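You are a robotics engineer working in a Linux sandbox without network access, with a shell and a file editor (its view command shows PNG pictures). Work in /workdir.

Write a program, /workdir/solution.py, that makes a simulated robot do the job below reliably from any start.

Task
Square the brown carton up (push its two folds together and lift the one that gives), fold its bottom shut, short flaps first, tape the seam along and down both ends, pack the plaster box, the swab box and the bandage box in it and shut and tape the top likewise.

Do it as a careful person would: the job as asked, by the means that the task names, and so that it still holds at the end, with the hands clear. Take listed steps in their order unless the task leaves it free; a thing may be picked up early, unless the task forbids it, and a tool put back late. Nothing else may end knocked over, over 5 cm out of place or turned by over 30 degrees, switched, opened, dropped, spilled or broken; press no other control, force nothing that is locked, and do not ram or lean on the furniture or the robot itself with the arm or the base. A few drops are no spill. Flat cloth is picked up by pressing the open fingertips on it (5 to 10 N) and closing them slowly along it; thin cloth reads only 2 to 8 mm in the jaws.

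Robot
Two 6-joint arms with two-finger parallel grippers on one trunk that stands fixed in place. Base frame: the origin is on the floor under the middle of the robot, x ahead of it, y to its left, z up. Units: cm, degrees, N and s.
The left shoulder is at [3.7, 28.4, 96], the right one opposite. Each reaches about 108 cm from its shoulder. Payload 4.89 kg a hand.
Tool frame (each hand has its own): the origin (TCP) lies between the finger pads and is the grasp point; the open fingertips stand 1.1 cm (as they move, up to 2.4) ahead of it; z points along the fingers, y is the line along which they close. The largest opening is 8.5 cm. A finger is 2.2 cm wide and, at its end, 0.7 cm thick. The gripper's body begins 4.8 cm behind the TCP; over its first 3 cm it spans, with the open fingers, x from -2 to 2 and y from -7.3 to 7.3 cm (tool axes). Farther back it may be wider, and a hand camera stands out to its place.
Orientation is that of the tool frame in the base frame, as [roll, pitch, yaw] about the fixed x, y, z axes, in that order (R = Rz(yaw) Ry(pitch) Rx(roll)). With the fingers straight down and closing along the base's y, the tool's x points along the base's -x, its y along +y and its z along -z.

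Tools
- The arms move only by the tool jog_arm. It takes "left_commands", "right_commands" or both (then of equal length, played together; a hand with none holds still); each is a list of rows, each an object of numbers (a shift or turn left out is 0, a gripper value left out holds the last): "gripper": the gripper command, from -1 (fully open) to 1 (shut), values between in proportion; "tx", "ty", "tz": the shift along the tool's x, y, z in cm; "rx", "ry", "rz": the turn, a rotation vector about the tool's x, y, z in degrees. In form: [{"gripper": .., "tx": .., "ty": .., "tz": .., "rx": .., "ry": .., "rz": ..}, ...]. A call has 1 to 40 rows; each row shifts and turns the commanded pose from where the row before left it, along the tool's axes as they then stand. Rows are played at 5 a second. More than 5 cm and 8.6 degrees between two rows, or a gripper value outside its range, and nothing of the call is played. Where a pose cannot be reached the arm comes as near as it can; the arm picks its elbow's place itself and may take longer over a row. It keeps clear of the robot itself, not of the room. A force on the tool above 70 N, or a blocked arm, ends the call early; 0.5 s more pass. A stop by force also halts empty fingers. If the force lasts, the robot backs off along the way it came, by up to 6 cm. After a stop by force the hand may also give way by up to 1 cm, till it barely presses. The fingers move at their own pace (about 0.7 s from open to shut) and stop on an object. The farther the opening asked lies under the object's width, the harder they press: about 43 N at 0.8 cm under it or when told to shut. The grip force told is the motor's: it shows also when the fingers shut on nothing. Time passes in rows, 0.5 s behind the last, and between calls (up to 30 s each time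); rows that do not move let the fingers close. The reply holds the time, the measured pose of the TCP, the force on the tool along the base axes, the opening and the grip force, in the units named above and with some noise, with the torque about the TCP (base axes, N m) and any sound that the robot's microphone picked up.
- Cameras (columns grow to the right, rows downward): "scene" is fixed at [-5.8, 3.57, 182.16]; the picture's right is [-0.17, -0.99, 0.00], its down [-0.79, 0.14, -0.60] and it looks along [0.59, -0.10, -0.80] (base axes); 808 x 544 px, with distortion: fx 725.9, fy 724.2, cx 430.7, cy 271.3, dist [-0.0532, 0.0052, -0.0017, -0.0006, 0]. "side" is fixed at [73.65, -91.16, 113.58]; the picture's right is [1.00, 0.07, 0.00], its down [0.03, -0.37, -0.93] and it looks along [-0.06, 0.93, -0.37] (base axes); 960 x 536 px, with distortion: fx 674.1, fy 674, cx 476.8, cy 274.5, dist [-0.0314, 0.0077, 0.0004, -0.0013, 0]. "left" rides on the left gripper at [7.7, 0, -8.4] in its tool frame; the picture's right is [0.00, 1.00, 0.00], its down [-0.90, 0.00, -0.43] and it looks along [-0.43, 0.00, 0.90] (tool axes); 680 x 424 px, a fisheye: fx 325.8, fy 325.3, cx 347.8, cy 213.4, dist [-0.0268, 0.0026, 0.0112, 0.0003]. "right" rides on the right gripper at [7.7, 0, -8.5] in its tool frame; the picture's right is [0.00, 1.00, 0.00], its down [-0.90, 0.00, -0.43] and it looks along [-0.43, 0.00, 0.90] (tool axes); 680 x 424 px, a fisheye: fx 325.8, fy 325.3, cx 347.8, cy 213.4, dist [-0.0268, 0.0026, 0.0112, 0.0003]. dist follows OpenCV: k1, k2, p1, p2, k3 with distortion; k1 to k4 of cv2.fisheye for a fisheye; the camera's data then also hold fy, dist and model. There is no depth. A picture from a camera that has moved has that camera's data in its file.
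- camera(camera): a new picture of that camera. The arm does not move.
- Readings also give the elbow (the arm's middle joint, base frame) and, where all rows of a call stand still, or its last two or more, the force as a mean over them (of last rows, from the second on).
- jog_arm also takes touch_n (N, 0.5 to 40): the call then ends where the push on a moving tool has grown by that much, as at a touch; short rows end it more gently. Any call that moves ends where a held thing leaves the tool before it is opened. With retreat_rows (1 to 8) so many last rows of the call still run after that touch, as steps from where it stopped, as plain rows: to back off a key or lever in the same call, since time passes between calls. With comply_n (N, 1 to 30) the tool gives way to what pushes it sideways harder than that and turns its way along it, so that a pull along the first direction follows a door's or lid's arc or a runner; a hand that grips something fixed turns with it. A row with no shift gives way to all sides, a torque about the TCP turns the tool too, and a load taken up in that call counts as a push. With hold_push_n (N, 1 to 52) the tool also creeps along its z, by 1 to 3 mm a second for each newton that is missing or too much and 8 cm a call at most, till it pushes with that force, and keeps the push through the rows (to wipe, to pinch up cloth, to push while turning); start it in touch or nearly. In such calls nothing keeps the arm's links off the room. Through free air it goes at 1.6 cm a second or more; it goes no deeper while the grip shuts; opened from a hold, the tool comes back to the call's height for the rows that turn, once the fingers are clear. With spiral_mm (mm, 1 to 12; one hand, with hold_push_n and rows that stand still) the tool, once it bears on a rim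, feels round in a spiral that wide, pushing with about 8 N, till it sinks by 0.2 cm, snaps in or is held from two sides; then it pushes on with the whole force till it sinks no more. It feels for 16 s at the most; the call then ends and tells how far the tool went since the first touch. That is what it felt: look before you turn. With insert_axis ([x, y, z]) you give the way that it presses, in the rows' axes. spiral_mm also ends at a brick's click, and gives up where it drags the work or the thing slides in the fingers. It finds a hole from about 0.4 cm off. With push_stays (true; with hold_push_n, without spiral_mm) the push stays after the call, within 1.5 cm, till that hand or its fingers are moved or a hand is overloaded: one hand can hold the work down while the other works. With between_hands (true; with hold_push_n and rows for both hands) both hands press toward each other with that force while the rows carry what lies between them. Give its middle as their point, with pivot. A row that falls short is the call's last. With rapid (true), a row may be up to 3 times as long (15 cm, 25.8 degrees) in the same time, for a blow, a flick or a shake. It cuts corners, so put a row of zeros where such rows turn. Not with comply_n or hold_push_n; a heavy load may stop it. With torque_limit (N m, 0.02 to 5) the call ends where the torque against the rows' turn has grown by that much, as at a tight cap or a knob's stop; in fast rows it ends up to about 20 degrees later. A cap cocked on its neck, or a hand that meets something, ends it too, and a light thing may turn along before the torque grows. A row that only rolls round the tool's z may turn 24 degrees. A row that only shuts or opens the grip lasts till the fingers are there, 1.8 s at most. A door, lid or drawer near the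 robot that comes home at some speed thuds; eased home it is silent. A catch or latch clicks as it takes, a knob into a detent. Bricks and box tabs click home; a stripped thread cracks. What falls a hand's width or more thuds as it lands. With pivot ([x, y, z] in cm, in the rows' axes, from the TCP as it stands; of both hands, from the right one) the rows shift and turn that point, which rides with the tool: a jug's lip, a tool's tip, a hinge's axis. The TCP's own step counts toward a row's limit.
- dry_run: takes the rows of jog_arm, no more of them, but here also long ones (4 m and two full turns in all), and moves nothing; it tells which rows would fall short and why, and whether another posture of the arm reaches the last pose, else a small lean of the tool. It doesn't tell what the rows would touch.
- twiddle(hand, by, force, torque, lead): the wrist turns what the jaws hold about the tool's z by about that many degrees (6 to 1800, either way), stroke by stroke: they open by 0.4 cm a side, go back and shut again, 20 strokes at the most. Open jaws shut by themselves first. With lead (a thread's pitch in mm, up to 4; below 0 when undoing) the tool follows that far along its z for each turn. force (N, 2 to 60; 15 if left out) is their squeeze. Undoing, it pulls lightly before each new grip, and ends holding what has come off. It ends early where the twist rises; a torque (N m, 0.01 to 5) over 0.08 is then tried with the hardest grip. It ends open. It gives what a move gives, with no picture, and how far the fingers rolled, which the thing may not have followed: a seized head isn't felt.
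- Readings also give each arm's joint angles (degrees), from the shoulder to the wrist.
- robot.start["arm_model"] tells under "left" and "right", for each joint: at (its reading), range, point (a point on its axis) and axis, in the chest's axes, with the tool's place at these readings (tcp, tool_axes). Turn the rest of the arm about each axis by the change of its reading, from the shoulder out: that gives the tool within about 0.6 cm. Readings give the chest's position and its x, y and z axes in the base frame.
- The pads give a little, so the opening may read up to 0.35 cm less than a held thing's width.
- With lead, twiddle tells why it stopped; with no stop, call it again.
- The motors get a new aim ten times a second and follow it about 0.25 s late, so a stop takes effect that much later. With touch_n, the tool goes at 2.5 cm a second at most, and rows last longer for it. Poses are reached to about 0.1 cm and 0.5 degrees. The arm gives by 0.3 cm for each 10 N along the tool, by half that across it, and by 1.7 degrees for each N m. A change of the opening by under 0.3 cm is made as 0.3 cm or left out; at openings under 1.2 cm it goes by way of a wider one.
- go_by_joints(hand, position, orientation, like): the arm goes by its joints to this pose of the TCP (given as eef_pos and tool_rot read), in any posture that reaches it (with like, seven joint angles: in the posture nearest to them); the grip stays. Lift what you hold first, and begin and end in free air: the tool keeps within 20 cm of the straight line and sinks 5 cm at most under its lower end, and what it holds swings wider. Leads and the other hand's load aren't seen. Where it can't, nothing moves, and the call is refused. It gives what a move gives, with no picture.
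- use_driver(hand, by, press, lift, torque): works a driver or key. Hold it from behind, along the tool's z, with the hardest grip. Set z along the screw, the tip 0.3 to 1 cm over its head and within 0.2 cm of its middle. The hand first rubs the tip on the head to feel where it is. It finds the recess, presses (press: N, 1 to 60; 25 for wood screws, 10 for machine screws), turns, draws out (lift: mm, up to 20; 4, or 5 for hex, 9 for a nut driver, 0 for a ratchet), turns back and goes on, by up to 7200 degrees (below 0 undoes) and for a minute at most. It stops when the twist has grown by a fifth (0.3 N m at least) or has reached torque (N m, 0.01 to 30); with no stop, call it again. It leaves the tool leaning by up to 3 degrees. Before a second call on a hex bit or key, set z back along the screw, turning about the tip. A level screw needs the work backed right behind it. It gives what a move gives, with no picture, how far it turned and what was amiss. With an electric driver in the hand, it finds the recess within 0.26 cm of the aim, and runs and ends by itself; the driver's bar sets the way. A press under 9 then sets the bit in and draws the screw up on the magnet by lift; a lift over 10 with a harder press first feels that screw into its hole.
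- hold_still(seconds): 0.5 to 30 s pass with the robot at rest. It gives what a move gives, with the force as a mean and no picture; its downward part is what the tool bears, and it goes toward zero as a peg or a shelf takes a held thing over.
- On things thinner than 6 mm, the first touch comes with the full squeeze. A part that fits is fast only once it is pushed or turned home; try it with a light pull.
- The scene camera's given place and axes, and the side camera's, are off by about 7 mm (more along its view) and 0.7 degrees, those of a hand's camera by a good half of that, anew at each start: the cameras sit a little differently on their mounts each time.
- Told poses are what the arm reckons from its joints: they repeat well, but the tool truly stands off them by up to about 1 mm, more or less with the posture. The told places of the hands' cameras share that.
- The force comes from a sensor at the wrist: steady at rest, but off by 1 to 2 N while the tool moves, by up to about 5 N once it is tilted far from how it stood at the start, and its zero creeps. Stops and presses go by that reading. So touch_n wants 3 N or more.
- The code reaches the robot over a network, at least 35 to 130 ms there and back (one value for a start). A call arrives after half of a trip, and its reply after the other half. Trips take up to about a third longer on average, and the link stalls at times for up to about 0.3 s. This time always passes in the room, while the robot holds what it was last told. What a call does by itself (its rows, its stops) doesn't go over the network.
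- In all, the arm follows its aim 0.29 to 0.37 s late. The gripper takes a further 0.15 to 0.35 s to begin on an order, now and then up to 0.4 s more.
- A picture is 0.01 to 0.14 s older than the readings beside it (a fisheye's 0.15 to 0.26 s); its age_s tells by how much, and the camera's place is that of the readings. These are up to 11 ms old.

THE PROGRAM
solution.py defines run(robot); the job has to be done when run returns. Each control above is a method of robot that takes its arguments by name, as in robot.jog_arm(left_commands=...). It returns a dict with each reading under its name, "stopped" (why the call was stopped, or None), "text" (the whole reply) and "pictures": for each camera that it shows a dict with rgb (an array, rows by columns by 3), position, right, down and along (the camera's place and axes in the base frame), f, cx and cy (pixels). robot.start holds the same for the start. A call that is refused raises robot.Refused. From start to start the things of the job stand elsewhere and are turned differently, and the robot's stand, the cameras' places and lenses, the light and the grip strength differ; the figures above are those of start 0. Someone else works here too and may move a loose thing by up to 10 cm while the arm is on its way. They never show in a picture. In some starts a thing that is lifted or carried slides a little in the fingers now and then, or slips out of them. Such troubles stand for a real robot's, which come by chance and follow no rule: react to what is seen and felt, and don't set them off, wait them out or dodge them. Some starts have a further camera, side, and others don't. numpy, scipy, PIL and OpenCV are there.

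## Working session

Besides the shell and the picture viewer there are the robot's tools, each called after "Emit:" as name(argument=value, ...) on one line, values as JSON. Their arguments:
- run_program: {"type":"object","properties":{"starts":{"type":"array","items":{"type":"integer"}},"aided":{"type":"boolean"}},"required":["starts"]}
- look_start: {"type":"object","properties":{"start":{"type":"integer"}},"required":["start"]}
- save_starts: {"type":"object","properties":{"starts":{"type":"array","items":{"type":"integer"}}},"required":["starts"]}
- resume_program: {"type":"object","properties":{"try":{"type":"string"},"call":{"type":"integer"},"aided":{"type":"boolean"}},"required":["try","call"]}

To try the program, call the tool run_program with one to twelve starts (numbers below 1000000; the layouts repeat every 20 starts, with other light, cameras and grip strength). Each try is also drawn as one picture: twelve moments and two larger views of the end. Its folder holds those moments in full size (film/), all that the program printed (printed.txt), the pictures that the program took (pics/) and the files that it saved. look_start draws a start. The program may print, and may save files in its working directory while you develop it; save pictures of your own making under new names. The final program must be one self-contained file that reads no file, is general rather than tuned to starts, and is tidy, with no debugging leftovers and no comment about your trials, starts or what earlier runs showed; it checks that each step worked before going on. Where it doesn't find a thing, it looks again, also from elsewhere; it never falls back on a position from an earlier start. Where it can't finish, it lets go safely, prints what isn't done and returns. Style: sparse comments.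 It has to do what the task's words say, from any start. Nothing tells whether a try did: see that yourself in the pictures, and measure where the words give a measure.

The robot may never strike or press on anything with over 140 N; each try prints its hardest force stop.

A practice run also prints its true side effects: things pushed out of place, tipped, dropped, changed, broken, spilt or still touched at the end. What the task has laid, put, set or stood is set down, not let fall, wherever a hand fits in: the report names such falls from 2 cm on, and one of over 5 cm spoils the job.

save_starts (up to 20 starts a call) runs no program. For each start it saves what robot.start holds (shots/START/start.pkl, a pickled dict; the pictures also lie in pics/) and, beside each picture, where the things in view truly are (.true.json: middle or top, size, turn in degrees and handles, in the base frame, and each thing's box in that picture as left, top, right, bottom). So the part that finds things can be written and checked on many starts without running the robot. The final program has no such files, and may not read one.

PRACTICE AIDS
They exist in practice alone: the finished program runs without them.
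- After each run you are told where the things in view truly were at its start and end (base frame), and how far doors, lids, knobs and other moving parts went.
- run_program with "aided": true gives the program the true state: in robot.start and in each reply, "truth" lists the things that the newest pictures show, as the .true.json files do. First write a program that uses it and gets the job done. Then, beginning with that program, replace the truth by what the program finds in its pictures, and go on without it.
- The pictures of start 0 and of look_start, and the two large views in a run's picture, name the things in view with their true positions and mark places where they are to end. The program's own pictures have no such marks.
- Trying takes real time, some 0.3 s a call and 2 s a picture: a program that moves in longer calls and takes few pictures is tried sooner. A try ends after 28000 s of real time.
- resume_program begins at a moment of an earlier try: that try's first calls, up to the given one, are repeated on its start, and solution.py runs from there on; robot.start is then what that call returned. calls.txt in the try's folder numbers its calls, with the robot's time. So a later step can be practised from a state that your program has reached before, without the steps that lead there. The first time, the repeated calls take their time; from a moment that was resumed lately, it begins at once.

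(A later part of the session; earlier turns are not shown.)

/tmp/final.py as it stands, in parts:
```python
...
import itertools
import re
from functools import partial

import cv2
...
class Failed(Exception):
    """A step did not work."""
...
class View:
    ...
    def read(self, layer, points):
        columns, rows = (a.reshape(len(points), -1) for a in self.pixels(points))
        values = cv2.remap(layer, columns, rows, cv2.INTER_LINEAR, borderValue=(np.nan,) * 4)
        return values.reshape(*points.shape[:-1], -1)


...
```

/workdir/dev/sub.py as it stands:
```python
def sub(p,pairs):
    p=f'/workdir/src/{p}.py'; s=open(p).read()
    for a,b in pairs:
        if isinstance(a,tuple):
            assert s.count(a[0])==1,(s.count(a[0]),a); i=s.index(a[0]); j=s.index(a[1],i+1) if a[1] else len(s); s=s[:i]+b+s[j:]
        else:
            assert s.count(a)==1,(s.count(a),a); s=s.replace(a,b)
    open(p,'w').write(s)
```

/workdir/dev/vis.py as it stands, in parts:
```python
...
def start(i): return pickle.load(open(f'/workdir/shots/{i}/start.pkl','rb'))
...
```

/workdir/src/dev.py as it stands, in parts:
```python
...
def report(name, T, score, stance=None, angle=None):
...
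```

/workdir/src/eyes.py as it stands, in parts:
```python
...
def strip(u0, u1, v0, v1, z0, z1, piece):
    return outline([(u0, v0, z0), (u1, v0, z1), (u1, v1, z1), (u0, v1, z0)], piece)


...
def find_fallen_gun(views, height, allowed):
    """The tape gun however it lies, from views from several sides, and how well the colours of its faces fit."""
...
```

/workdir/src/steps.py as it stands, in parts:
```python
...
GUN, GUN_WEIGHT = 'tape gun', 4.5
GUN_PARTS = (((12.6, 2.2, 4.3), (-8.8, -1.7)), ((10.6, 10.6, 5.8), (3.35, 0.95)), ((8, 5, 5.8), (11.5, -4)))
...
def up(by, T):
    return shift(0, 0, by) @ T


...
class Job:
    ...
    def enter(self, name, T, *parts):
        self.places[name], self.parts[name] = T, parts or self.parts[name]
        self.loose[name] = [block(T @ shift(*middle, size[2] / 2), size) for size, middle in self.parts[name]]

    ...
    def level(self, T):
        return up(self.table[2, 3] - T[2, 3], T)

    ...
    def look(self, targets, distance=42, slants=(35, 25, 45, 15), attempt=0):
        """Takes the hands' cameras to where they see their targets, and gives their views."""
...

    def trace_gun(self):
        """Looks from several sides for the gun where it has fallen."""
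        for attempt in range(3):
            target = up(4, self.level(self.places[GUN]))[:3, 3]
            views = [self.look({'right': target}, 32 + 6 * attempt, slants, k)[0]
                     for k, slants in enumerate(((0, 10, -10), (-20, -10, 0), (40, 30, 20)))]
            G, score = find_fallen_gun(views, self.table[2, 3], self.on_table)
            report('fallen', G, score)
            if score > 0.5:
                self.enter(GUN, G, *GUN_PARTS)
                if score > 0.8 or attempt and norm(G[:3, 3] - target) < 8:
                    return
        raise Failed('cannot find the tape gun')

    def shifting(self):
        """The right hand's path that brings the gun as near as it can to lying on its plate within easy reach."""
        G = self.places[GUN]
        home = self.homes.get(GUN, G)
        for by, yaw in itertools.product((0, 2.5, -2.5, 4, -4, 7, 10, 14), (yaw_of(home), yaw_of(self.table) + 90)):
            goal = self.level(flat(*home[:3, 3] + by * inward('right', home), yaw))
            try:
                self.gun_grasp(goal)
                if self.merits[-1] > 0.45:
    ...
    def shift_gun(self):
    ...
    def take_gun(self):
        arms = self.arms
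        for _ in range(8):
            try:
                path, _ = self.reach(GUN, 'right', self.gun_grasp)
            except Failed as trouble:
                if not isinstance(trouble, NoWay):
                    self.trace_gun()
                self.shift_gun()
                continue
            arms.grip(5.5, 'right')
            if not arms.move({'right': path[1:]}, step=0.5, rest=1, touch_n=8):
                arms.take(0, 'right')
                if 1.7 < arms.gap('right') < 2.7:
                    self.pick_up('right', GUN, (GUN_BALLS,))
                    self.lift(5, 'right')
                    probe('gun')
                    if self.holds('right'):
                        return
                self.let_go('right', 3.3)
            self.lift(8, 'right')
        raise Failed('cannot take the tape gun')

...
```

View /workdir/v/a.png

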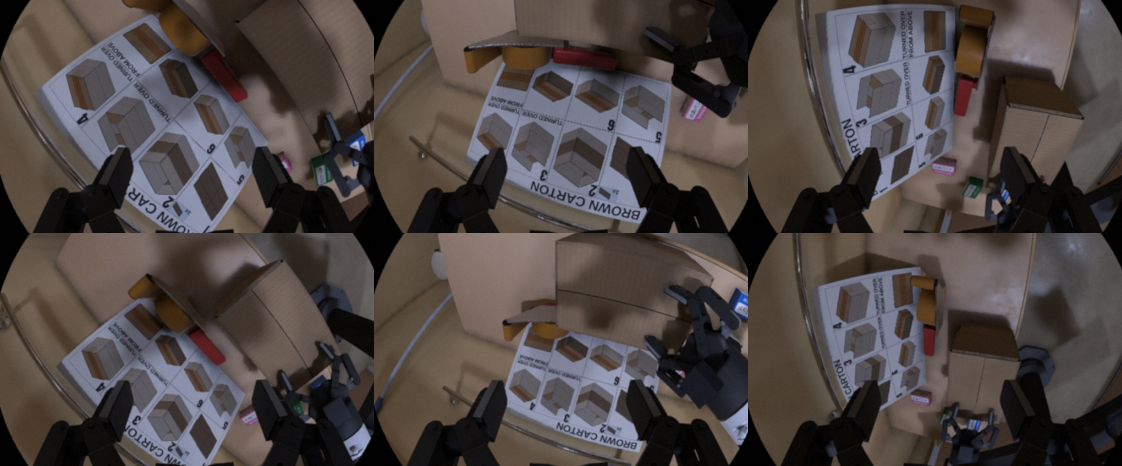

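```bash
cd /workdir && cat > /tmp/e.py <<'E'
exec(open('dev/sub.py').read())
sub('steps',[(("    def trace_gun(self):","    def shifting(self):"),'''    def trace_gun(self):
        """Looks from several sides for the gun where it has fallen."""
        best = 0
        for attempt in range(3):
            target = up(4, self.level(self.places[GUN]))[:3, 3]
            views = [self.look({'right': target}, 32 + 6 * attempt, slants, k)[0]
                     for k, slants in enumerate(((0, 10, -10), (-20, -10, 0), (40, 30, 20)))]
            G, score = find_fallen_gun(views, self.table[2, 3], self.on_table)
            report('fallen', G, score)
            if score > max(best, 0.5):
                best = score
                self.enter(GUN, G, *GUN_PARTS)
            if best > 0.8 - 0.1 * attempt:
                return
        if not best:
            raise Failed('cannot find the tape gun')

'''),
("""                self.shift_gun()
                continue
""","""                with suppress(NoWay):
                    self.shift_gun()
                continue
""")])
sub('core',[("import re\n","import re\nfrom contextlib import suppress\n")])
E
python3 /tmp/e.py; grep -n "def shifting" src/steps.py; cat final.py; python3 final.py
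```

```text
688:    def shifting(self):
"""builds the final solution.py: src without the development calls"""
import ast, re, sys
src = ''.join(open(f'/workdir/src/{n}.py').read() for n in ('core', 'eyes', 'steps'))
lines = src.split('\n'); drop = set()
def devcall(e):
    if isinstance(e, ast.IfExp): e = e.body
    return isinstance(e, ast.Call) and isinstance(e.func, ast.Name) and e.func.id in ('note', 'probe', 'report', 'record')
for n in ast.walk(ast.parse(src)):
    if isinstance(n, ast.Expr) and devcall(n.value):
        drop |= set(range(n.lineno - 1, n.end_lineno))
out = '\n'.join(l for k, l in enumerate(lines) if k not in drop)
tree = ast.parse(out)
for f in ast.walk(tree):
    if isinstance(f, ast.FunctionDef):
        used = {n.id for n in ast.walk(f) if isinstance(n, ast.Name) and isinstance(n.ctx, ast.Load)}
        made = {n.id for n in ast.walk(f) if isinstance(n, ast.Name) and isinstance(n.ctx, ast.Store)}
        made |= {h.name for h in ast.walk(f) if isinstance(h, ast.ExceptHandler) and h.name} | {a.arg for a in f.args.args}
        if made - used - {'_', 'self'}: print('unused in', f.name, made - used - {'_', 'self'})
names = set(re.findall(r'\w+', out))
for f in ast.walk(tree):
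    if isinstance(f, (ast.FunctionDef, ast.ClassDef)) and len(re.findall(r'\b' + f.name + r'\b', out)) == 1 and f.name not in ('run',): print('never called', f.name)
open(sys.argv[1] if len(sys.argv) > 1 else '/workdir/solution.py', 'w').write(out)
print(len(out.split('\n')), 'lines; longest', max(map(len, out.split('\n'))))
1713 lines; longest 136
```

```bash
cd /workdir && cat src/eyes.py
```

```text
# ---------------------------------------------------------------- pictures

class View:
    """A picture with its camera; `tone` holds the log of its brightness, red over green and green over blue."""

    def __init__(self, picture, offset=(0, 0, 0)):
        self.axes = np.array([picture[k] for k in ('right', 'down', 'along')], np.float32)
        self.place = np.float32(picture['position'] + np.dot(offset, self.axes))
        self.focal = np.float32([picture['f'], picture.get('fy', picture['f'])])
        self.centre = np.float32([picture['cx'], picture['cy']])
        self.dist = np.float32([*picture.get('dist', ()), 0, 0, 0, 0, 0])
        self.fisheye = picture.get('model') == 'fisheye'
        rgb = cv2.GaussianBlur(np.float32(picture['rgb']), (0, 0), 0.7)
        r, g, b = np.log(rgb + 6).transpose(2, 0, 1)
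        self.tone = np.dstack([(r + g + b) / 3, r - g, g - b])
        self.hidden = rgb.max(2) < 4

    def pixels(self, points):
        x, y, z = np.moveaxis((np.float32(points) - self.place) @ self.axes.T, -1, 0)
        k, r = self.dist, np.hypot(x, y) + 1e-6
        if self.fisheye:
            t = np.arctan2(r, z)
            scale = t * (1 + t * t * (k[0] + t * t * (k[1] + t * t * (k[2] + t * t * k[3])))) / r
        else:
            t = np.minimum(r / np.maximum(z, 1e-3), 1.5)
            scale = t * (1 + t * t * (k[0] + t * t * k[1])) / r
        return x * scale * self.focal[0] + self.centre[0], y * scale * self.focal[1] + self.centre[1]

    def rays(self, columns, rows):
        points = np.float64(np.dstack([np.ravel(columns), np.ravel(rows)]))
        K = np.array([[self.focal[0], 0, self.centre[0]], [0, self.focal[1], self.centre[1]], [0, 0, 1]])
        undo = cv2.fisheye.undistortPoints if self.fisheye else cv2.undistortPoints
        d = np.column_stack([undo(points, K, np.float64(self.dist[:4])).reshape(-1, 2), np.ones(points.shape[1])]) @ self.axes
        return d / norm(d, axis=1, keepdims=True)

    def hide(self, centres, radii):
        """Leaves out what lies behind these balls."""
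        height, width = self.hidden.shape
        columns, rows = np.meshgrid(np.arange(2, width, 4), np.arange(2, height, 4))
        away = centres - self.place
        near = norm(away, axis=1) > radii + 0.5
        hit = self.rays(columns, rows) @ away[near].T > np.sqrt((away[near] ** 2).sum(1) - radii[near] ** 2)
        self.hidden |= cv2.resize(np.uint8(hit.any(1)).reshape(rows.shape), (width, height)) > 0

    def layer(self, image, blur=0):
        image = np.float32(image).reshape(*self.hidden.shape, -1)
        if blur > 0.5:
            image = cv2.GaussianBlur(image, (0, 0), blur).reshape(image.shape)
        return np.where(self.hidden[..., None], np.float32('nan'), image)

    def read(self, layer, points):
        columns, rows = (a.reshape(len(points), -1) for a in self.pixels(points))
        values = cv2.remap(layer, columns, rows, cv2.INTER_LINEAR, borderValue=(np.nan,) * 4)
        return values.reshape(*points.shape[:-1], -1)


def edges(lines, piece):
    """Cuts lines (start, end, the normals of their two faces) into pieces of the same form."""
    pieces = []
    for a, b, *faces in np.array(lines, float):
        n = max(1, round(norm(b - a) / piece))
        pieces += [(a + (b - a) * i / n, a + (b - a) * (i + 1) / n, *faces) for i in range(n)]
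    return np.float32(pieces)


def cuboid(size, piece, T=np.eye(4)):
    """The edges of a block that stands on the origin of T."""
    axes, half = T[:3, :3].T, np.asarray(size) / 2
    lines = []
    for k, s, t in itertools.product(range(3), (-1, 1), (-1, 1)):
        i, j = (k + 1) % 3, (k + 2) % 3
        middle = T[:3, 3] + half[2] * axes[2] + s * half[i] * axes[i] + t * half[j] * axes[j]
        lines.append((middle - half[k] * axes[k], middle + half[k] * axes[k], s * axes[i], t * axes[j]))
    return edges(lines, piece)


def outline(corners, piece):
    """The edges of a level shape whose corners run anticlockwise."""
    return edges([(corners[k - 1], corners[k], Z, Z) for k in range(len(corners))], piece)


def strip(u0, u1, v0, v1, z0, z1, piece):
    return outline([(u0, v0, z0), (u1, v0, z1), (u1, v1, z1), (u0, v1, z0)], piece)


def contrast(view, layer, model, poses, reach, signed):
    """For each pose of a model, how well its edges show, summed, and how many of them could show."""
    R, at = np.float32(poses[:, :3, :3].transpose(0, 2, 1)), np.float32(poses[:, None, :3, 3])
    along = (model[:, 1] - model[:, 0]) @ R
    middle = (model[:, 1] + model[:, 0]) / 2 @ R + at
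    ray = middle - view.place
    distance = norm(ray, axis=-1, keepdims=True)
    facing = np.minimum((model[:, 2] @ R * ray).sum(-1), (model[:, 3] @ R * ray).sum(-1)) < -0.05 * distance[..., 0]
    across = np.cross(along, ray)
    across *= np.maximum(reach, 1.2 * distance / view.focal[0]) / (norm(across, axis=-1, keepdims=True) + 1e-6)
    points = middle[:, :, None] + along[:, :, None] * np.float32([[-0.33], [0], [0.33]])
    step = view.read(layer, points + across[:, :, None]) - view.read(layer, points - across[:, :, None])
    step = np.maximum(step.mean((2, 3)), 0) if signed else norm(step.mean(2), axis=-1)
    seen = facing & np.isfinite(step)
    return np.where(seen, step / (step + 0.15), 0).sum(1), seen.sum(1)


def search(score, guess, span, step, fine, motion=None, keep=6):
    """The pose near a guess with the best score, from grids that grow finer; score(poses, step) rates them."""
    def poses(places):
        if motion:
            return motion(places)
        D = np.tile(np.eye(4), (len(places), 1, 1))
        D[:, :2, 3] = places[:, :2]
        D[:, :3, :3] = Rotation.from_euler('z', places[:, 2], degrees=True).as_matrix()
        return guess @ D

    def rate(places):
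        return np.concatenate([score(poses(places[i:i + 4000]), step[0]) for i in range(0, len(places), 4000)])

    step = np.array(step, float)
    places = np.array(list(itertools.product(*[np.arange(-round(a / b), round(a / b) + 1) * b for a, b in zip(span, step)])))
    around = np.array(list(itertools.product((-2, -1, 0, 1, 2), repeat=len(step))))
    while True:
        scores, best = rate(places), []
        while len(best) < keep and scores.max() > -np.inf:
            best.append((scores.max(), places[scores.argmax()]))
            scores[np.abs((places - best[-1][1]) / step).max(1) < 2.5] = -np.inf
        if step[0] <= fine:
            return poses(best[0][1][None])[0], best[0][0]
        step, keep = step / 2, max(1, keep // 2)
        places = np.concatenate([place + around * step for _, place in best[:keep * 2]])


def fit(views, model, guess, span, step, image=lambda view: view.tone * (1, 2, 2), fine=0.07, signed=False, pull=0, **how):
    """Finds a model of edges in the views; gives its pose and how well it shows, from 0 to 1.

    With `signed` the model is an outline, and the image has to be higher inside it. Each cm from the guess costs `pull`.
    """
    images, layers = [image(view) for view in views], {}

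    def score(poses, reach):
        if reach not in layers:
            layers[reach] = [v.layer(i, 0.25 * reach * v.focal[0] / norm(guess[:3, 3] - v.place)) for v, i in zip(views, images)]
        shown, seen = np.sum([contrast(v, l, model, poses, 0.6 * reach, signed) for v, l in zip(views, layers[reach])], 0)
        return shown / np.maximum(seen, 0.3 * len(model) * len(views)) - pull * norm(poses[:, :3, 3] - guess[:3, 3], axis=1)

    return search(score, guess, span, step, fine, **how)


def camera_offset(picture, T, gap):
    """How far a hand's camera sits from where it is told to be, from where the finger pads show."""
    view = View(picture)
    lines = []
    for s in (-1, 1):
        corners = [(-1.1, 0, -3), (-1.1, 0, 0), (1.1, 0, 0), (1.1, 0.7, 0), (1.1, 0.7, -1), (1.1, 0, 0), (1.1, 0, -3.4)]
        corners = [(x + 0.1, s * (gap / 2 + y), tip(gap) - 0.1 + z) for x, y, z in corners]
        lines += [(corners[i], corners[i + 1], X, X) for i in (0, 1, 2, 3, 5)]
    found, score = fit([view], edges(lines, 0.55), T, (1.2,) * 3, (0.15,) * 3, lambda v: v.tone[..., 0] / 2, 0.015,
                       motion=lambda places: np.array([shift(p) for p in places]) @ T)
    return view.axes @ (T - found)[:3, 3], score


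COLOURS = {'plaster box': lambda a, b: (a < -0.1) & (b < -0.3),
           'swab box': lambda a, b: (a < -0.22) & (b > -0.12),
           'bandage box': lambda a, b: (a > 0.2) & (a < 0.62) & (b < -0.2),
           'red': lambda a, b: (a > 0.55) & (b > -0.28) & (b < 0.3),
           'shiny red': lambda a, b: (a > 0.32) & (b > -0.33) & (b < 0.2),
           'orange': lambda a, b: (a > 0.2) & (b > 0.36)}
TABLE, TABLE_TINT, LEAFLET = 72, (0.12, 0.055), spin(X, -29)
ROLLER, HANDLE = shift(14.2, -5.05, 2.9), shift(0, -1.71, 2.85)
LONG, SHORT, DEEP, FLAP, BOARD = 22.0, 15.0, 9.6, 7.5, 0.35

# The carton's bulk, how far the middle of that lies from the middle of its walls, and how high the latter is.
STANCES = {'flat': ((37, 24.6, 1.3), (7.5, 0), 0.6),
           'tube': ((22.7, 24.6, 15.7), (0, 0), 7.85),
           'standing': ((22.7, 15.7, 24.6), (0, 0), 12.3),
           'capped': ((22.7, 15.7, 17.45), (0, 0), 12.3),
           'lying': ((22.7, 17.45, 15.7), (0, -3.575), 7.85),
           'open': ((22.7, 15.7, 17.45), (0, 0), 5.15),
           'splayed': ((22.7, 22, 17.45), (0, 0), 5.15),
           'shut': ((22.7, 15.7, 10.3), (0, 0), 5.15)}
BOXES = {'plaster box': (9.5, 5.5, 3.2), 'swab box': (8.5, 5.5, 3.8), 'bandage box': (8.0, 5.2, 3.6)}


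def coloured(view, name):
    return COLOURS[name](view.tone[..., 1], view.tone[..., 2]) & ~view.hidden & (view.tone[..., 0] > 3.2)


def patches(view, name, height):
    """The patches of a colour as they would lie at this height: area, middle and the hull's mask."""
    mask = cv2.morphologyEx(np.uint8(coloured(view, name)), cv2.MORPH_OPEN, np.ones((2, 2), np.uint8))
    count, labels = cv2.connectedComponents(cv2.dilate(mask, np.ones((9, 9), np.uint8)))
    found = []
    for k in range(1, count):
        rows, columns = np.nonzero((labels == k) & (mask > 0))
        hull = cv2.convexHull(np.column_stack([columns, rows]))[:, 0]
        rays = view.rays(*hull.T)
        if len(rows) > 40 and rays[:, 2].max() < -0.2:
            points = view.place + rays * (height - view.place[2]) / rays[:, 2:]
            found.append((cv2.contourArea(np.float32(points[:, :2])), (points.max(0) + points.min(0)) / 2,
                          cv2.fillConvexPoly(np.zeros_like(mask), hull, 1)))
    return found


def find_box(views, name, height, allowed):
    """A small box that stands at this height: the pose of its foot, its size as it lies, and how well it shows."""
    seen = [(view, middle, mask) for view in views for area, middle, mask in patches(view, name, height + 2)
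            if 12 < area < 160 and allowed(middle)]
    best, tried = (None, None, 0), []
    for _, middle, _ in seen:
        if any(norm(middle - other) < 3 for other in tried):
            continue
        tried.append(middle)
        masks = {view: mask for view, other, mask in seen if norm(middle - other) < 5}
        for order, cost in (((0, 1, 2), 0), ((0, 2, 1), 0.02), ((1, 2, 0), 0.04)):
            size = np.array(BOXES[name])[list(order)]
            T, _ = fit(list(masks), cuboid(size, 1.5), flat(*middle[:2], height, 0), (2.4, 2.4, 90), (0.6, 0.6, 10),
                       lambda view: 0.2 * cv2.GaussianBlur(np.float32(masks[view]), (0, 0), 1), 0.3)
            T, score = fit(list(masks), cuboid(size, 1.5), T, (0.75, 0.75, 6), (0.15, 0.15, 2), fine=0.08, keep=2)
            if score - cost > best[2]:
                best = T, size, score - cost
    return best


def find_leaflet(views, height):
    """The middle of the foot of the leaflet, which stands along the back of the table."""
    inner = apply(LEAFLET, [(u, 0, w) for u in np.linspace(-19.5, 19.5, 9) for w in np.linspace(1.5, 28.5, 5)])
    outer = np.vstack([apply(LEAFLET, [(u, 0, w) for u in (-24, 24) for w in np.linspace(2, 28, 5)]),
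                       [(u, -3, 0) for u in np.linspace(-20, 20, 8)]])
    layers = []
    for view in views:
        light, a, b = np.moveaxis(view.tone - np.median(view.tone[~view.hidden], axis=0), -1, 0)
        layers.append(view.layer(np.clip(-b / 0.1 - 0.3, 0, 1) * (np.abs(a + 0.07) < 0.15) * (light > -0.4), 3))

    def score(poses, _):
        points = np.vstack([inner, outer]) @ poses[:, :3, :3].transpose(0, 2, 1) + poses[:, None, :3, 3]
        white = sum(np.nan_to_num(view.read(layer, points)[..., 0]) for view, layer in zip(views, layers))
        return white[:, :len(inner)].mean(1) - white[:, len(inner):].mean(1)

    L, _ = search(score, flat(70, 0, height, 0) @ spin(Z, -90), (66, 48, 100), (6, 6, 10), 1.5, keep=12)
    return settle_leaflet(views, L, 3)


def settle_leaflet(views, L, span):
    corners = apply(LEAFLET, [(-21, 0, 0), (21, 0, 0), (21, 0, 30.2), (-21, 0, 30.2)])
    sheet = edges([(corners[k - 1], corners[k], -LEAFLET[:3, 1], -LEAFLET[:3, 1]) for k in range(4)], 3)
    return fit(views, sheet, L, (span, span, 2 * span, span), (1, 1, 2, 1), fine=0.13, keep=2,
               motion=lambda places: np.array([L @ flat(x, y, z, yaw) for x, y, yaw, z in places]))


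def find_flat(views, guess, span, turn):
    """The middle of the lower long wall of the flat carton, from its outline, its slots and its creases."""
    def dark(view):
        return -view.tone[..., 0]

    slots = [strip(3.7, 4.3, v - 3.6, v + 3.6, 1.3, 1.3, 1.5) for v in (-8.6, 8.6)]
    creases = [strip(*u, v - 0.3, v + 0.3, *z, 4) for v in (-4.85, 4.85) for u, z in (((-10, 3), (0.7, 1.2)), ((5, 25), (1.3, 1.3)))]
    shape = np.vstack([strip(-10.9, 25.9, -12.4, 12.4, 0.5, 0.9, 3), *slots])
    F, _ = fit(views, shape, guess, (span, span, turn), (1, 1, 3), lambda v: v.tone @ np.float32([-1, 0, 3]), 0.5, True, keep=24)
    F, _ = fit(views, np.vstack([shape, *creases]), F, (0.8, 0.8, 2), (0.2, 0.2, 0.7), dark, 0.05, True, keep=2)
    return F, max(fit([view], np.vstack(slots), F, (0.4, 0.4, 0), (0.2, 0.2, 1), dark, 0.2, True)[1] for view in views)


def find_edge(views, L):
    """How far the table's front edge, with its yellow band, lies before the leaflet."""
    E, _ = fit(views, strip(-40, 40, -0.5, 0.5, -0.5, -0.5, 4), L @ shift(0, -30, 0), (0, 8, 2), (0.4, 0.4, 1),
               lambda view: 2 * view.tone[..., 2], 0.2, True)
    return -(inv(L) @ E)[1, 3]


def on_roll(radius, angles, z, axis=(3.35, 0.95)):
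    return [(axis[0] + radius * cos(a), axis[1] + radius * sin(a), z) for a in angles]


def shares(views, parts, poses, blur=0):
    """For each pose, and each of its parts (a colour and points), how many of the points show that colour."""
    found = []
    for name, points in parts:
        points = np.float32(points) @ poses[:, :3, :3].transpose(0, 2, 1) + poses[:, None, :3, 3]
        values = np.hstack([view.read(view.layer(coloured(view, name), blur), points)[..., 0] for view in views])
        found.append(np.nansum(values, 1) / np.maximum(np.isfinite(values).sum(1), 0.7 * points.shape[1]))
    return np.array(found).T


def find_gun(views, height, allowed):
    """The tape gun, lying on its side plate, and how well the colours of its handle, hub and roll fit."""
    parts = (('shiny red', [(a, -1.71, 4.3) for a in range(-14, -3)]), ('red', on_roll(2.8, range(0, 360, 30), 5.6)),
             ('orange', on_roll(4.6, range(0, 360, 30), 5.5)))
    model = np.vstack([cuboid((12.6, 2.2, 2.9), 1.3, shift(-8.8, -1.71, 1.4)), outline(on_roll(3.7, range(0, 360, 20), 5.7), 1.3)])
    seen = [(view, middle) for view in views for area, middle, _ in patches(view, 'red', height + 4)
            if area > 12 and allowed(middle)]
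    best, tried = (None, 0), []
    for _, middle in seen:
        if any(norm(middle - other) < 6 for other in tried):
            continue
        tried.append(middle)
        near = list({view: 0 for view, other in seen if norm(middle - other) < 16})
        G, _ = search(lambda poses, step: shares(near, parts, poses, 5 * step).sum(1), flat(*middle[:2], height, 0),
                      (12, 12, 180), (1.5, 1.5, 8), 0.4)
        G, _ = fit(near, model, G, (1.2, 1.2, 6), (0.2, 0.2, 1), lambda v: v.tone[..., 1] - v.tone[..., 2] / 2, keep=2)
        best = max(best, (G, shares(near, parts, G[None]).min()), key=lambda f: f[1])
    return best


def find_fallen_gun(views, height, allowed):
    """The tape gun however it lies, from views from several sides, and how well the colours of its faces fit."""
    def ring(radius, z, normal=None, angles=range(0, 360, 40)):
        return [(p, (cos(a), sin(a), 0) if normal is None else normal) for a, p in zip(angles, on_roll(radius, angles, z))]

    def handle(*offsets):
        return [(apply(HANDLE, (a, y, z)), n) for a in (-14.3, -11, -8, -5) for y, z, n in offsets]

    parts = (('shiny red', 0.45, handle((1.1, 0, Y), (-1.1, 0, -Y), (0, 1.45, Z), (0, -1.45, -Z))),
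             ('shiny red', -0.3, handle(*[(2.2 * cos(a), 2.5 * sin(a), (0, -s * sin(a), s * cos(a)))
                                         for a in range(0, 360, 90) for s in (-1, 1)])),
             ('red', 0.2, ring(2.9, 5.6, Z) + ring(2.9, 0.6, -Z, (50, 90, 130))),
             ('orange', 0.35, ring(4.5, 5.4, Z) + ring(4.5, 0.6, -Z, (50, 90, 130)) + ring(5.3, 1.2) + ring(5.3, 4.8)),
             ('orange', 0.15, [(apply(ROLLER, 1.25 * n + z * Z), n) for n in (X, Y, -Y) for z in (-1.5, 1.5)]))
    layers = {(view, name): view.layer(coloured(view, name), 2) for view in views for name, _, _ in parts}

    def score(poses, _):
        total = 0
        for name, weight, faces in parts:
            points, normals = np.float32(faces).transpose(1, 0, 2)[:, None] @ np.float32(poses[:, :3, :3].transpose(0, 2, 1))
            points += poses[:, None, :3, 3]
            hits, seen = 0.15, 0.5
            for view in views:
                facing = np.maximum(((view.place - points) * normals).sum(-1) / norm(view.place - points, axis=-1), 0)
                hits += (np.nan_to_num(view.read(layers[view, name], points)[..., 0], nan=0.3) * facing).sum(1)
                seen += facing.sum(1)
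            total += weight * hits / seen
        return total

    def motion(places):
        G = np.tile(np.eye(4), (len(places), 1, 1))
        G[:, :3, :3] = Rotation.from_euler('xyz', places[:, 3:] + (0, 20, 0), degrees=True).as_matrix()
        G[:, :3, 3] = middle + places[:, :3]
        return G @ shift(3, 0, -2.9)

    seen = [(area, middle) for view in views for area, middle, _ in patches(view, 'red', height + 6) if area > 6 and allowed(middle)]
    if not seen:
        return None, 0
    middle = max(seen, key=lambda s: s[0])[1]
    return search(score, None, (8, 8, 2, 180, 30, 180), (2, 2, 2, 45, 30, 20), 0.25, motion, 16)


def find_held_gun(view, G):
    """The gun as it has dipped in the fingers, from the tape's edges on its roll and on its roller."""
    rims = [on_roll(5.3, range(220, 330, 15), 0.6), on_roll(5.3, range(325, 215, -15), 5.4),
            on_roll(1.25, range(210, 340, 20), 0.6, ROLLER[:2, 3]), on_roll(1.25, range(330, 200, -20), 5.4, ROLLER[:2, 3])]
    model = edges([(a, b, -Y, -Y) for rim in rims for a, b in zip(rim, rim[1:])], 2)
    return fit([view], model, G, (8,), (0.25,), lambda v: v.tone[..., 1] + v.tone[..., 2], 0.04, True,
               motion=lambda dips: np.array([G @ shift(-5, 0, 2.9) @ spin(Y, 3 * d) @ shift(5, 0, -2.9) for d, in dips]))


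def find_seam(views, C):
    """The pose C of the shut carton's mouth, lined up with the seam or with the tape on it."""
    found = [fit(views, strip(-10.5, 10.5, -w, w, BOARD, BOARD, 2), C, (1, 6), (0.2, 1), lambda v: v.tone @ np.float32([-2, 1, 1]),
                 0.05, True, motion=lambda places: np.array([C @ flat(0, v, 0, yaw) for v, yaw in places])) for w in (0.15, 2.4)]
    return max(found, key=lambda f: f[1])[0]


def tape_shows(views, C):
    """How much the tape differs from the card beside it, piece by piece from the left end to the right."""
    down = np.linspace(-1.1, -4.1, 5)
    pieces = [(-11.35, z, -X) for z in down[::-1]] + [(u, BOARD, Z) for u in np.linspace(-10, 10, 27)] + [(11.35, z, X) for z in down]
    shows = np.full(len(pieces), np.nan)
    for view in views:
        layer = view.layer(view.tone, 1)
        for k, (u, z, normal) in enumerate(pieces):
            points = apply(C, [[(u, v, z) for v in side] for side in ((-1.4, -0.5, 0.5, 1.4), (-4.4, -3.5, 3.5, 4.4))])
            if unit(view.place - points[0, 0]) @ C[:3, :3] @ normal > 0.2:
                weights = (0, 0.5, 0.5) if normal[2] else (1, 3, 0)
                shows[k] = np.fmax(shows[k], np.subtract(*view.read(layer, points).mean(1)) @ weights)
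    return shows


def tube(angle):
    """The edges of the carton that lies on a long wall, with this angle between its walls."""
    along, out = np.array([cos(angle), 0, sin(angle)]), np.array([-sin(angle), 0, cos(angle)])
    corners = [BOARD * Z + s * LONG / 2 * X + t * SHORT * along for s, t in ((-1, 0), (1, 0), (1, 1), (-1, 1))]
    normals, end, lines = [-Z, -out, Z, out], (DEEP / 2 + FLAP) * Y, []
    for k in range(4):
        a, b = (corners[i % 4] + BOARD * normals[k] for i in (k, k + 1))
        corner = corners[k] + BOARD * unit(normals[k] + normals[k - 1])
        lines += [(a + s * end, b + s * end, normals[k], s * Y) for s in (-1, 1)]
        lines.append((corner - end, corner + end, normals[k], normals[k - 1]))
    return edges(lines, 3)


def find_tube(views, guess, wide):
    grid = ((15, 15, 28), (1.5, 1.5, 4)) if wide else ((10, 4, 9), (1, 1, 3))
    found = [(*fit(views, tube(a), guess, *grid, fine=0.5, keep=4 + 8 * wide), a) for a in range(12, 112, 5)]
    found = [(*fit(views, tube(a + b), T, (0.5, 0.5, 1.5), (0.25, 0.25, 0.75), fine=0.13, keep=1), a + b)
             for T, _, a in sorted(found, key=lambda f: -f[1])[:3] for b in range(-2, 3)]
    T, score, angle = max(found, key=lambda f: f[1])
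    return T, angle, score if score > 0.48 else 0


def find_carton(views, stance, guess, wide=False):
    """The carton near a guess: its pose, the angle between its walls and how well it shows."""
    size, middle, _ = STANCES[stance]
    if stance == 'flat':
        F, score = find_flat(views, guess, 14, 30)
        return F, 0, score - 0.13 if score > 0.55 else 0
    if stance == 'tube':
        return find_tube(views, guess, wide)
    model = cuboid(size, 3, shift(*middle, 0))
    if stance == 'splayed':
        walls = cuboid(STANCES['shut'][0], 3)
        flaps = [[(-11, s * 7.7, 10), (-11, s * 9.9, 17.1), (11, s * 9.9, 17.1), (11, s * 7.7, 10)] for s in (-1, 1)]
        flaps += [[(s * 11.2, -7.3, 10), (s * 11.2, -7.3, 17.1), (s * 11.2, 7.3, 17.1), (s * 11.2, 7.3, 10)] for s in (-1, 1)]
        model = np.vstack([walls[walls[:, :2, 2].min(1) < 10], edges([(*f[k:k + 2], Z, Z) for f in flaps for k in range(3)], 3)])
    T, score = fit(views, model, guess, (18, 18, 45) if wide else (11, 11, 24), (1, 1, 3), pull=0 if wide else 0.006, keep=12)
    if stance == 'lying' and score > 0.4:
        # Its outline is much like that of its neighbours in the turn, but only here is the top plain card.
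        top = apply(T, [[(u, v, size[2]) for u in np.linspace(-9, 9, 10)] for v in np.linspace(-10, 3, 8)])
        tints = [view.read(view.layer(view.tone[..., 2], 1.5), top) for view in views]
        score += np.clip(5 * (0.045 - max(np.ma.masked_invalid(t).std() or 0 for t in tints)), -0.15, 0.15)
    return T, 90, score
```

```bash
cd /workdir && awk 'length>120 {n++} END {print n}' solution.py; awk 'length>126 {print NR": "$0}' solution.py; which pyflakes black ruff autopep8 2>/dev/null; python3 -c "import black" 2>&1 | tail -1
```

```text
51
508:             layers[reach] = [v.layer(i, 0.25 * reach * v.focal[0] / norm(guess[:3, 3] - v.place)) for v, i in zip(views, images)]
622:     creases = [strip(*u, v - 0.3, v + 0.3, *z, 4) for v in (-4.85, 4.85) for u, z in (((-10, 3), (0.7, 1.2)), ((5, 25), (1.3, 1.3)))]
624:     F, _ = fit(views, shape, guess, (span, span, turn), (1, 1, 3), lambda v: v.tone @ np.float32([-1, 0, 3]), 0.5, True, keep=24)
654:     model = np.vstack([cuboid((12.6, 2.2, 2.9), 1.3, shift(-8.8, -1.71, 1.4)), outline(on_roll(3.7, range(0, 360, 20), 5.7), 1.3)])
705:     seen = [(area, middle) for view in views for area, middle, _ in patches(view, 'red', height + 6) if area > 6 and allowed(middle)]
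723:     found = [fit(views, strip(-10.5, 10.5, -w, w, BOARD, BOARD, 2), C, (1, 6), (0.2, 1), lambda v: v.tone @ np.float32([-2, 1, 1]),
724:                  0.05, True, motion=lambda places: np.array([C @ flat(0, v, 0, yaw) for v, yaw in places])) for w in (0.15, 2.4)]
731:     pieces = [(-11.35, z, -X) for z in down[::-1]] + [(u, BOARD, Z) for u in np.linspace(-10, 10, 27)] + [(11.35, z, X) for z in down]
778:         model = np.vstack([walls[walls[:, :2, 2].min(1) < 10], edges([(*f[k:k + 2], Z, Z) for f in flaps for k in range(3)], 3)])
951:                         self.bracing(self.back_flap(self.front_flap(self.short_flaps()['left'][-1], stance == 'open')[-1])[-1])
991:         paths = self.plan('look', {h: (partial(pose, h), slants, towards, (0, 45, -45, 90, -90)) for h in targets}, but=(), least=-1)
1138:             grasps = [press(leaning(lean, -toward), side * X, fingertips(5), (SHORT * (cos(a) - 0.5), 0, SHORT * sin(a) + 1.4), Z)
1143:         over, *down, start, end = self.plan('slide the carton', {'right': (path, (-1, 1), (10, 20, 35), (0, 15, 30))})['right']
1147:         arms.go({'right': [start] * 5 + [end]}, step=0.8, rest=2, hold_push_n=max(push, 5), insert_axis=(-start[2, :3]).tolist())
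1222:             return [up(4, frames[0] @ off), frames[0] @ off, *[T @ on for T in frames], frames[-1] @ off, up(4, frames[-1] @ off)]
1268:             poses = [C @ press(leaning(0, back), side * Y, fingertips(8.5, [-side]), *np.add(on_flap(-X, *f), [3.2 * Y, 0 * Y]))
1297:         return self.plan('fold the front flap', {'right': (path, (-1, 1), (35, 45), (10, 25, 0), (0, -12))}, still=left)['right']
1304:             arc = ((out, 6.6, 2), (out, 6.6), (out / 2, 6.7), (10, 6.7), (25, 6.4), (40, 5.9), (55, 5.2), (70, 4.2), (82, 3.3),
1471:         rolls = [roll for roll in ((0, 0), (90, -35), (-90, 35), (180, -105), (-180, 105)) if (G @ spin(X, roll[0]))[2, 2] > 0.35]
1477:                 return self.plan('shift the gun', {'right': choices}, [GUN], body, load={'right': (knuckles(6),)}, least=least)['right']
1492:         return self.plan('drag the gun', {'right': (path, (-1, 1), (0, 15, -15, 30, -30), (10, 25, 35, 45, 0))}, [GUN])['right']
1574:         paths = self.plan('hold the carton from behind', {'left': (path, ways, (-5, -7, -2), (30, 15, 0)), 'right': (run, (-48, -39))},
1688:                 ('shut and tape its bottom', [self.choose_place, partial(self.turn, 'standing'), partial(self.seal, 'capped')]),
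ModuleNotFoundError: No module named 'black'
```

```bash
cd /workdir && cat > dev/wrap.py <<'E'
"""wraps long lines of the sources at the shallowest bracket"""
import ast, io, tokenize, re
W=120
for name in ('core','eyes','steps'):
    f=f'/workdir/src/{name}.py'; src=open(f).read(); before=ast.dump(ast.parse(src)); stuck=set()
    while True:
        lines=src.split('\n')
        long=[k for k,l in enumerate(lines) if len(l)>W and l not in stuck and not re.match(r'\s*(note|probe|report|record)\(',l)]
        if not long: break
        k=long[0]; stack=[]; cands=[]; prev=None
        for t in tokenize.generate_tokens(io.StringIO(src).readline):
            if t.start[0]>k+1: break
            if t.start[0]==k+1 and prev and prev.end[0]==k+1 and stack and t.type!=tokenize.NL:
                kind=0 if t.string=='for' else 1 if prev.string==',' else 2 if t.string in('if','else','and','or') else 3 if t.string in '+-' and t.start[1]>prev.end[1] and lines[k][t.end[1]]==' ' else None
                if kind is not None and prev.end[1]<=W and stack[-1]+len(lines[k])-t.start[1]<=W and t.string not in ')]}':
                    tail=len(lines[k])-t.start[1]
                    cands.append((len(stack)+(tail<18)*1.5+(prev.end[1]-len(lines[k])+len(lines[k].lstrip())<25)*1.5,kind,abs(tail-50),prev.end[1],t.start[1],stack[-1]))
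            if t.type==tokenize.OP and t.string in '([{': stack.append(t.end[1])
            if t.type==tokenize.OP and t.string in ')]}': stack.pop()
            if t.type not in (tokenize.NL,tokenize.COMMENT): prev=t
        if not cands: stuck.add(lines[k]); print('STUCK',lines[k]); continue
        *_,a,b,ind=min(cands); l=lines[k]; lines[k:k+1]=[l[:a],' '*ind+l[b:]]; print(lines[k].strip()[-60:],' ⏎ ',lines[k+1].strip()[:50]); src='\n'.join(lines)
    assert ast.dump(ast.parse(src))==before
    open(f,'w').write(src)
E
cp -r src /tmp/src_prewrap; python3 dev/wrap.py
```

```text
np.einsum('nij,kj->nki', poses[:, :3, :3], own[:, :3])  ⏎  + poses[:, None, :3, 3]], 1)
([undo(points, K, np.float64(self.dist[:4])).reshape(-1, 2),  ⏎  np.ones(points.shape[1])]) @ self.axes
ols.product(*[np.arange(-round(a / b), round(a / b) + 1) * b  ⏎  for a, b in zip(span, step)])))
guess, span, step, image=lambda view: view.tone * (1, 2, 2),  ⏎  fine=0.07, signed=False, pull=0, **how):
STUCK     With `signed` the model is an outline, and the image has to be higher inside it. Each cm from the guess costs `pull`.
i, 0.25 * reach * v.focal[0] / norm(guess[:3, 3] - v.place))  ⏎  for v, i in zip(views, images)]
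 = np.sum([contrast(v, l, model, poses, 0.6 * reach, signed)  ⏎  for v, l in zip(views, layers[reach])], 0)
return shown / np.maximum(seen,  ⏎  0.3 * len(model) * len(views)) - pull * norm(poses
= [strip(*u, v - 0.3, v + 0.3, *z, 4) for v in (-4.85, 4.85)  ⏎  for u, z in (((-10, 3), (0.7, 1.2)), ((5, 25), (1.
 _ = fit(views, shape, guess, (span, span, turn), (1, 1, 3),  ⏎  lambda v: v.tone @ np.float32([-1, 0, 3]), 0.5, Tr
ack([cuboid((12.6, 2.2, 2.9), 1.3, shift(-8.8, -1.71, 1.4)),  ⏎  outline(on_roll(3.7, range(0, 360, 20), 5.7), 1.3)
turn [(p, (cos(a), sin(a), 0) if normal is None else normal)  ⏎  for a, p in zip(angles, on_roll(radius, angles, z)
points, normals = np.float32(faces).transpose(1, 0,  ⏎  2)[:, None] @ np.float32(poses[:, :3, :3].transpos
seen = [(area, middle) for view in views  ⏎  for area, middle, _ in patches(view, 'red', height
on_roll(1.25, range(210, 340, 20), 0.6, ROLLER[:2, 3]),  ⏎  on_roll(1.25, range(330, 200, -20), 5.4, ROLLER[:2
otion=lambda dips: np.array([G @ shift(-5, 0, 2.9) @ spin(Y,  ⏎  3 * d) @ shift(5, 0, -2.9) for d, in dips]))
iews, strip(-10.5, 10.5, -w, w, BOARD, BOARD, 2), C, (1, 6),  ⏎  (0.2, 1), lambda v: v.tone @ np.float32([-2, 1, 1]
es: np.array([C @ flat(0, v, 0, yaw) for v, yaw in places]))  ⏎  for w in (0.15, 2.4)]
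ces = [(-11.35, z, -X) for z in down[::-1]] + [(u, BOARD, Z)  ⏎  for u in np.linspace(-10, 10, 27)] + [(11.35, z, X
flaps += [[(s * 11.2, -7.3, 10), (s * 11.2, -7.3, 17.1),  ⏎  (s * 11.2, 7.3, 17.1), (s * 11.2, 7.3, 10)] for s 
model = np.vstack([walls[walls[:, :2, 2].min(1) < 10],  ⏎  edges([(*f[k:k + 2], Z, Z) for f in flaps for k in
views, model, guess, (18, 18, 45) if wide else (11, 11, 24),  ⏎  (1, 1, 3), pull=0 if wide else 0.006, keep=12)
lf.back_flap(self.front_flap(self.short_flaps()['left'][-1],  ⏎  stance == 'open')[-1])[-1])
self.packing(name, slot, self.places[name], BOXES[name],  ⏎  self.place @ shift(35, -10, 35) @ spin(X, 180))
e, targets[hand] - (distance + 3 * attempt) * ray) @ spin(Y,  ⏎  14) @ shift(-7.7, 0, 8.45)]
: (partial(pose, h), slants, towards, (0, 45, -45, 90, -90))  ⏎  for h in targets}, but=(), least=-1)
STUCK         """Takes a hand over a thing, and makes sure that it is still there; gives the hand's path and the thing's size."""
 0), (15, 0.7, 0), (25, 0.4, 0), (35, 0.2, 0), (47, 0.2, 0),  ⏎  (60, 0.2, 0), (70, 0.1, 0),
turn [up(6, poses[0]), *poses, shift(-F[:3, 0]) @ poses[-1],  ⏎  on_top(88, -15, 2), on_top(88, 0, 2), on_top(88),
ps = [press(leaning(lean, -toward), side * X, fingertips(5),  ⏎  (SHORT * (cos(a) - 0.5), 0, SHORT * sin(a) + 1.4),
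over, *down, start, end = self.plan('slide the carton',  ⏎  {'right': (path, (-1, 1), (10, 20, 35), (0, 15, 30
arms.go({'right': [start] * 5 + [end]}, step=0.8, rest=2,  ⏎  hold_push_n=max(push, 5), insert_axis=(-start[2, :
rames[0] @ off), frames[0] @ off, *[T @ on for T in frames],  ⏎  frames[-1] @ off, up(4, frames[-1] @ off)]
right = [(lean, s * roll)  ⏎  for lean, roll in ((38, 25), (45, 25), (26, 20), (
 press(leaning(0, back), side * Y, fingertips(8.5, [-side]),  ⏎  *np.add(on_flap(-X, *f), [3.2 * Y, 0 * Y]))
poses = [C @ press(leaning(lean, -front), side * X,  ⏎  fingertips(0), *np.add(on_flap(X, *f), [3.2 * Y, 0
@ press(*hand(angle), [(0, y, tip(0)) for y in (-0.7, 0.7)],  ⏎  on_flap(-Y, angle, FLAP - sink)[0] + X, Z)
{'right': (path, (-1, 1), (35, 45), (10, 25, 0), (0, -12))},  ⏎  still=left)['right']
arc = ((out, 6.6, 2), (out, 6.6), (out / 2, 6.7), (10, 6.7),  ⏎  (25, 6.4), (40, 5.9), (55, 5.2), (70, 4.2), (82, 3
Y, *f), [np.interp(f[0], (40, 82), (-2, -4.5)) * X, 0 * X]))  ⏎  for f in arc]
arc = [(0, 5.8, 2.5), (0, 5.8), (-15, 5.8), (-25, 5.8),  ⏎  (-35, 5.8), (-42, 5.8), (-25, 5.8, 0.5), (-10, 5.8
 = [C @ press(leaning(s * lean, -s * outward), side * s * X,  ⏎  fingertips(0), *on_flap(-s * Y, *f, inner=True))
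f.attempt(self.fold_short)) and self.attempt(self.fold_long,  ⏎  stance, attempt > 0):
 in ((0, 0), (90, -35), (-90, 35), (180, -105), (-180, 105))  ⏎  if (G @ spin(X, roll[0]))[2, 2] > 0.35]
 self.plan('shift the gun', {'right': choices}, [GUN], body,  ⏎  load={'right': (knuckles(6),)}, least=least)['righ
return self.plan('drag the gun',  ⏎  {'right': (path, (-1, 1), (0, 15, -15, 30, -30), (
paths = self.plan('hold the carton from behind',  ⏎  {'left': (path, ways, (-5, -7, -2), (30, 15, 0)), 
un(far - 3.5, top - 7, cut), gun(far - 3.5, top + 4, -55)]},  ⏎  step=2)
 = np.array([(9.8, 0, -8.5), (9.8, 0, -12), (-5.6, 0, -8.5),  ⏎  (-5.6, 0, -12.5), (-3.8, 0, -16), (3.8, 0, -16)])
found = [(area, apply(inv(self.mouth), middle))  ⏎  for area, middle, _ in patches(view, name, self.mo
('shut and tape its bottom',  ⏎  [self.choose_place, partial(self.turn, 'standing')
```

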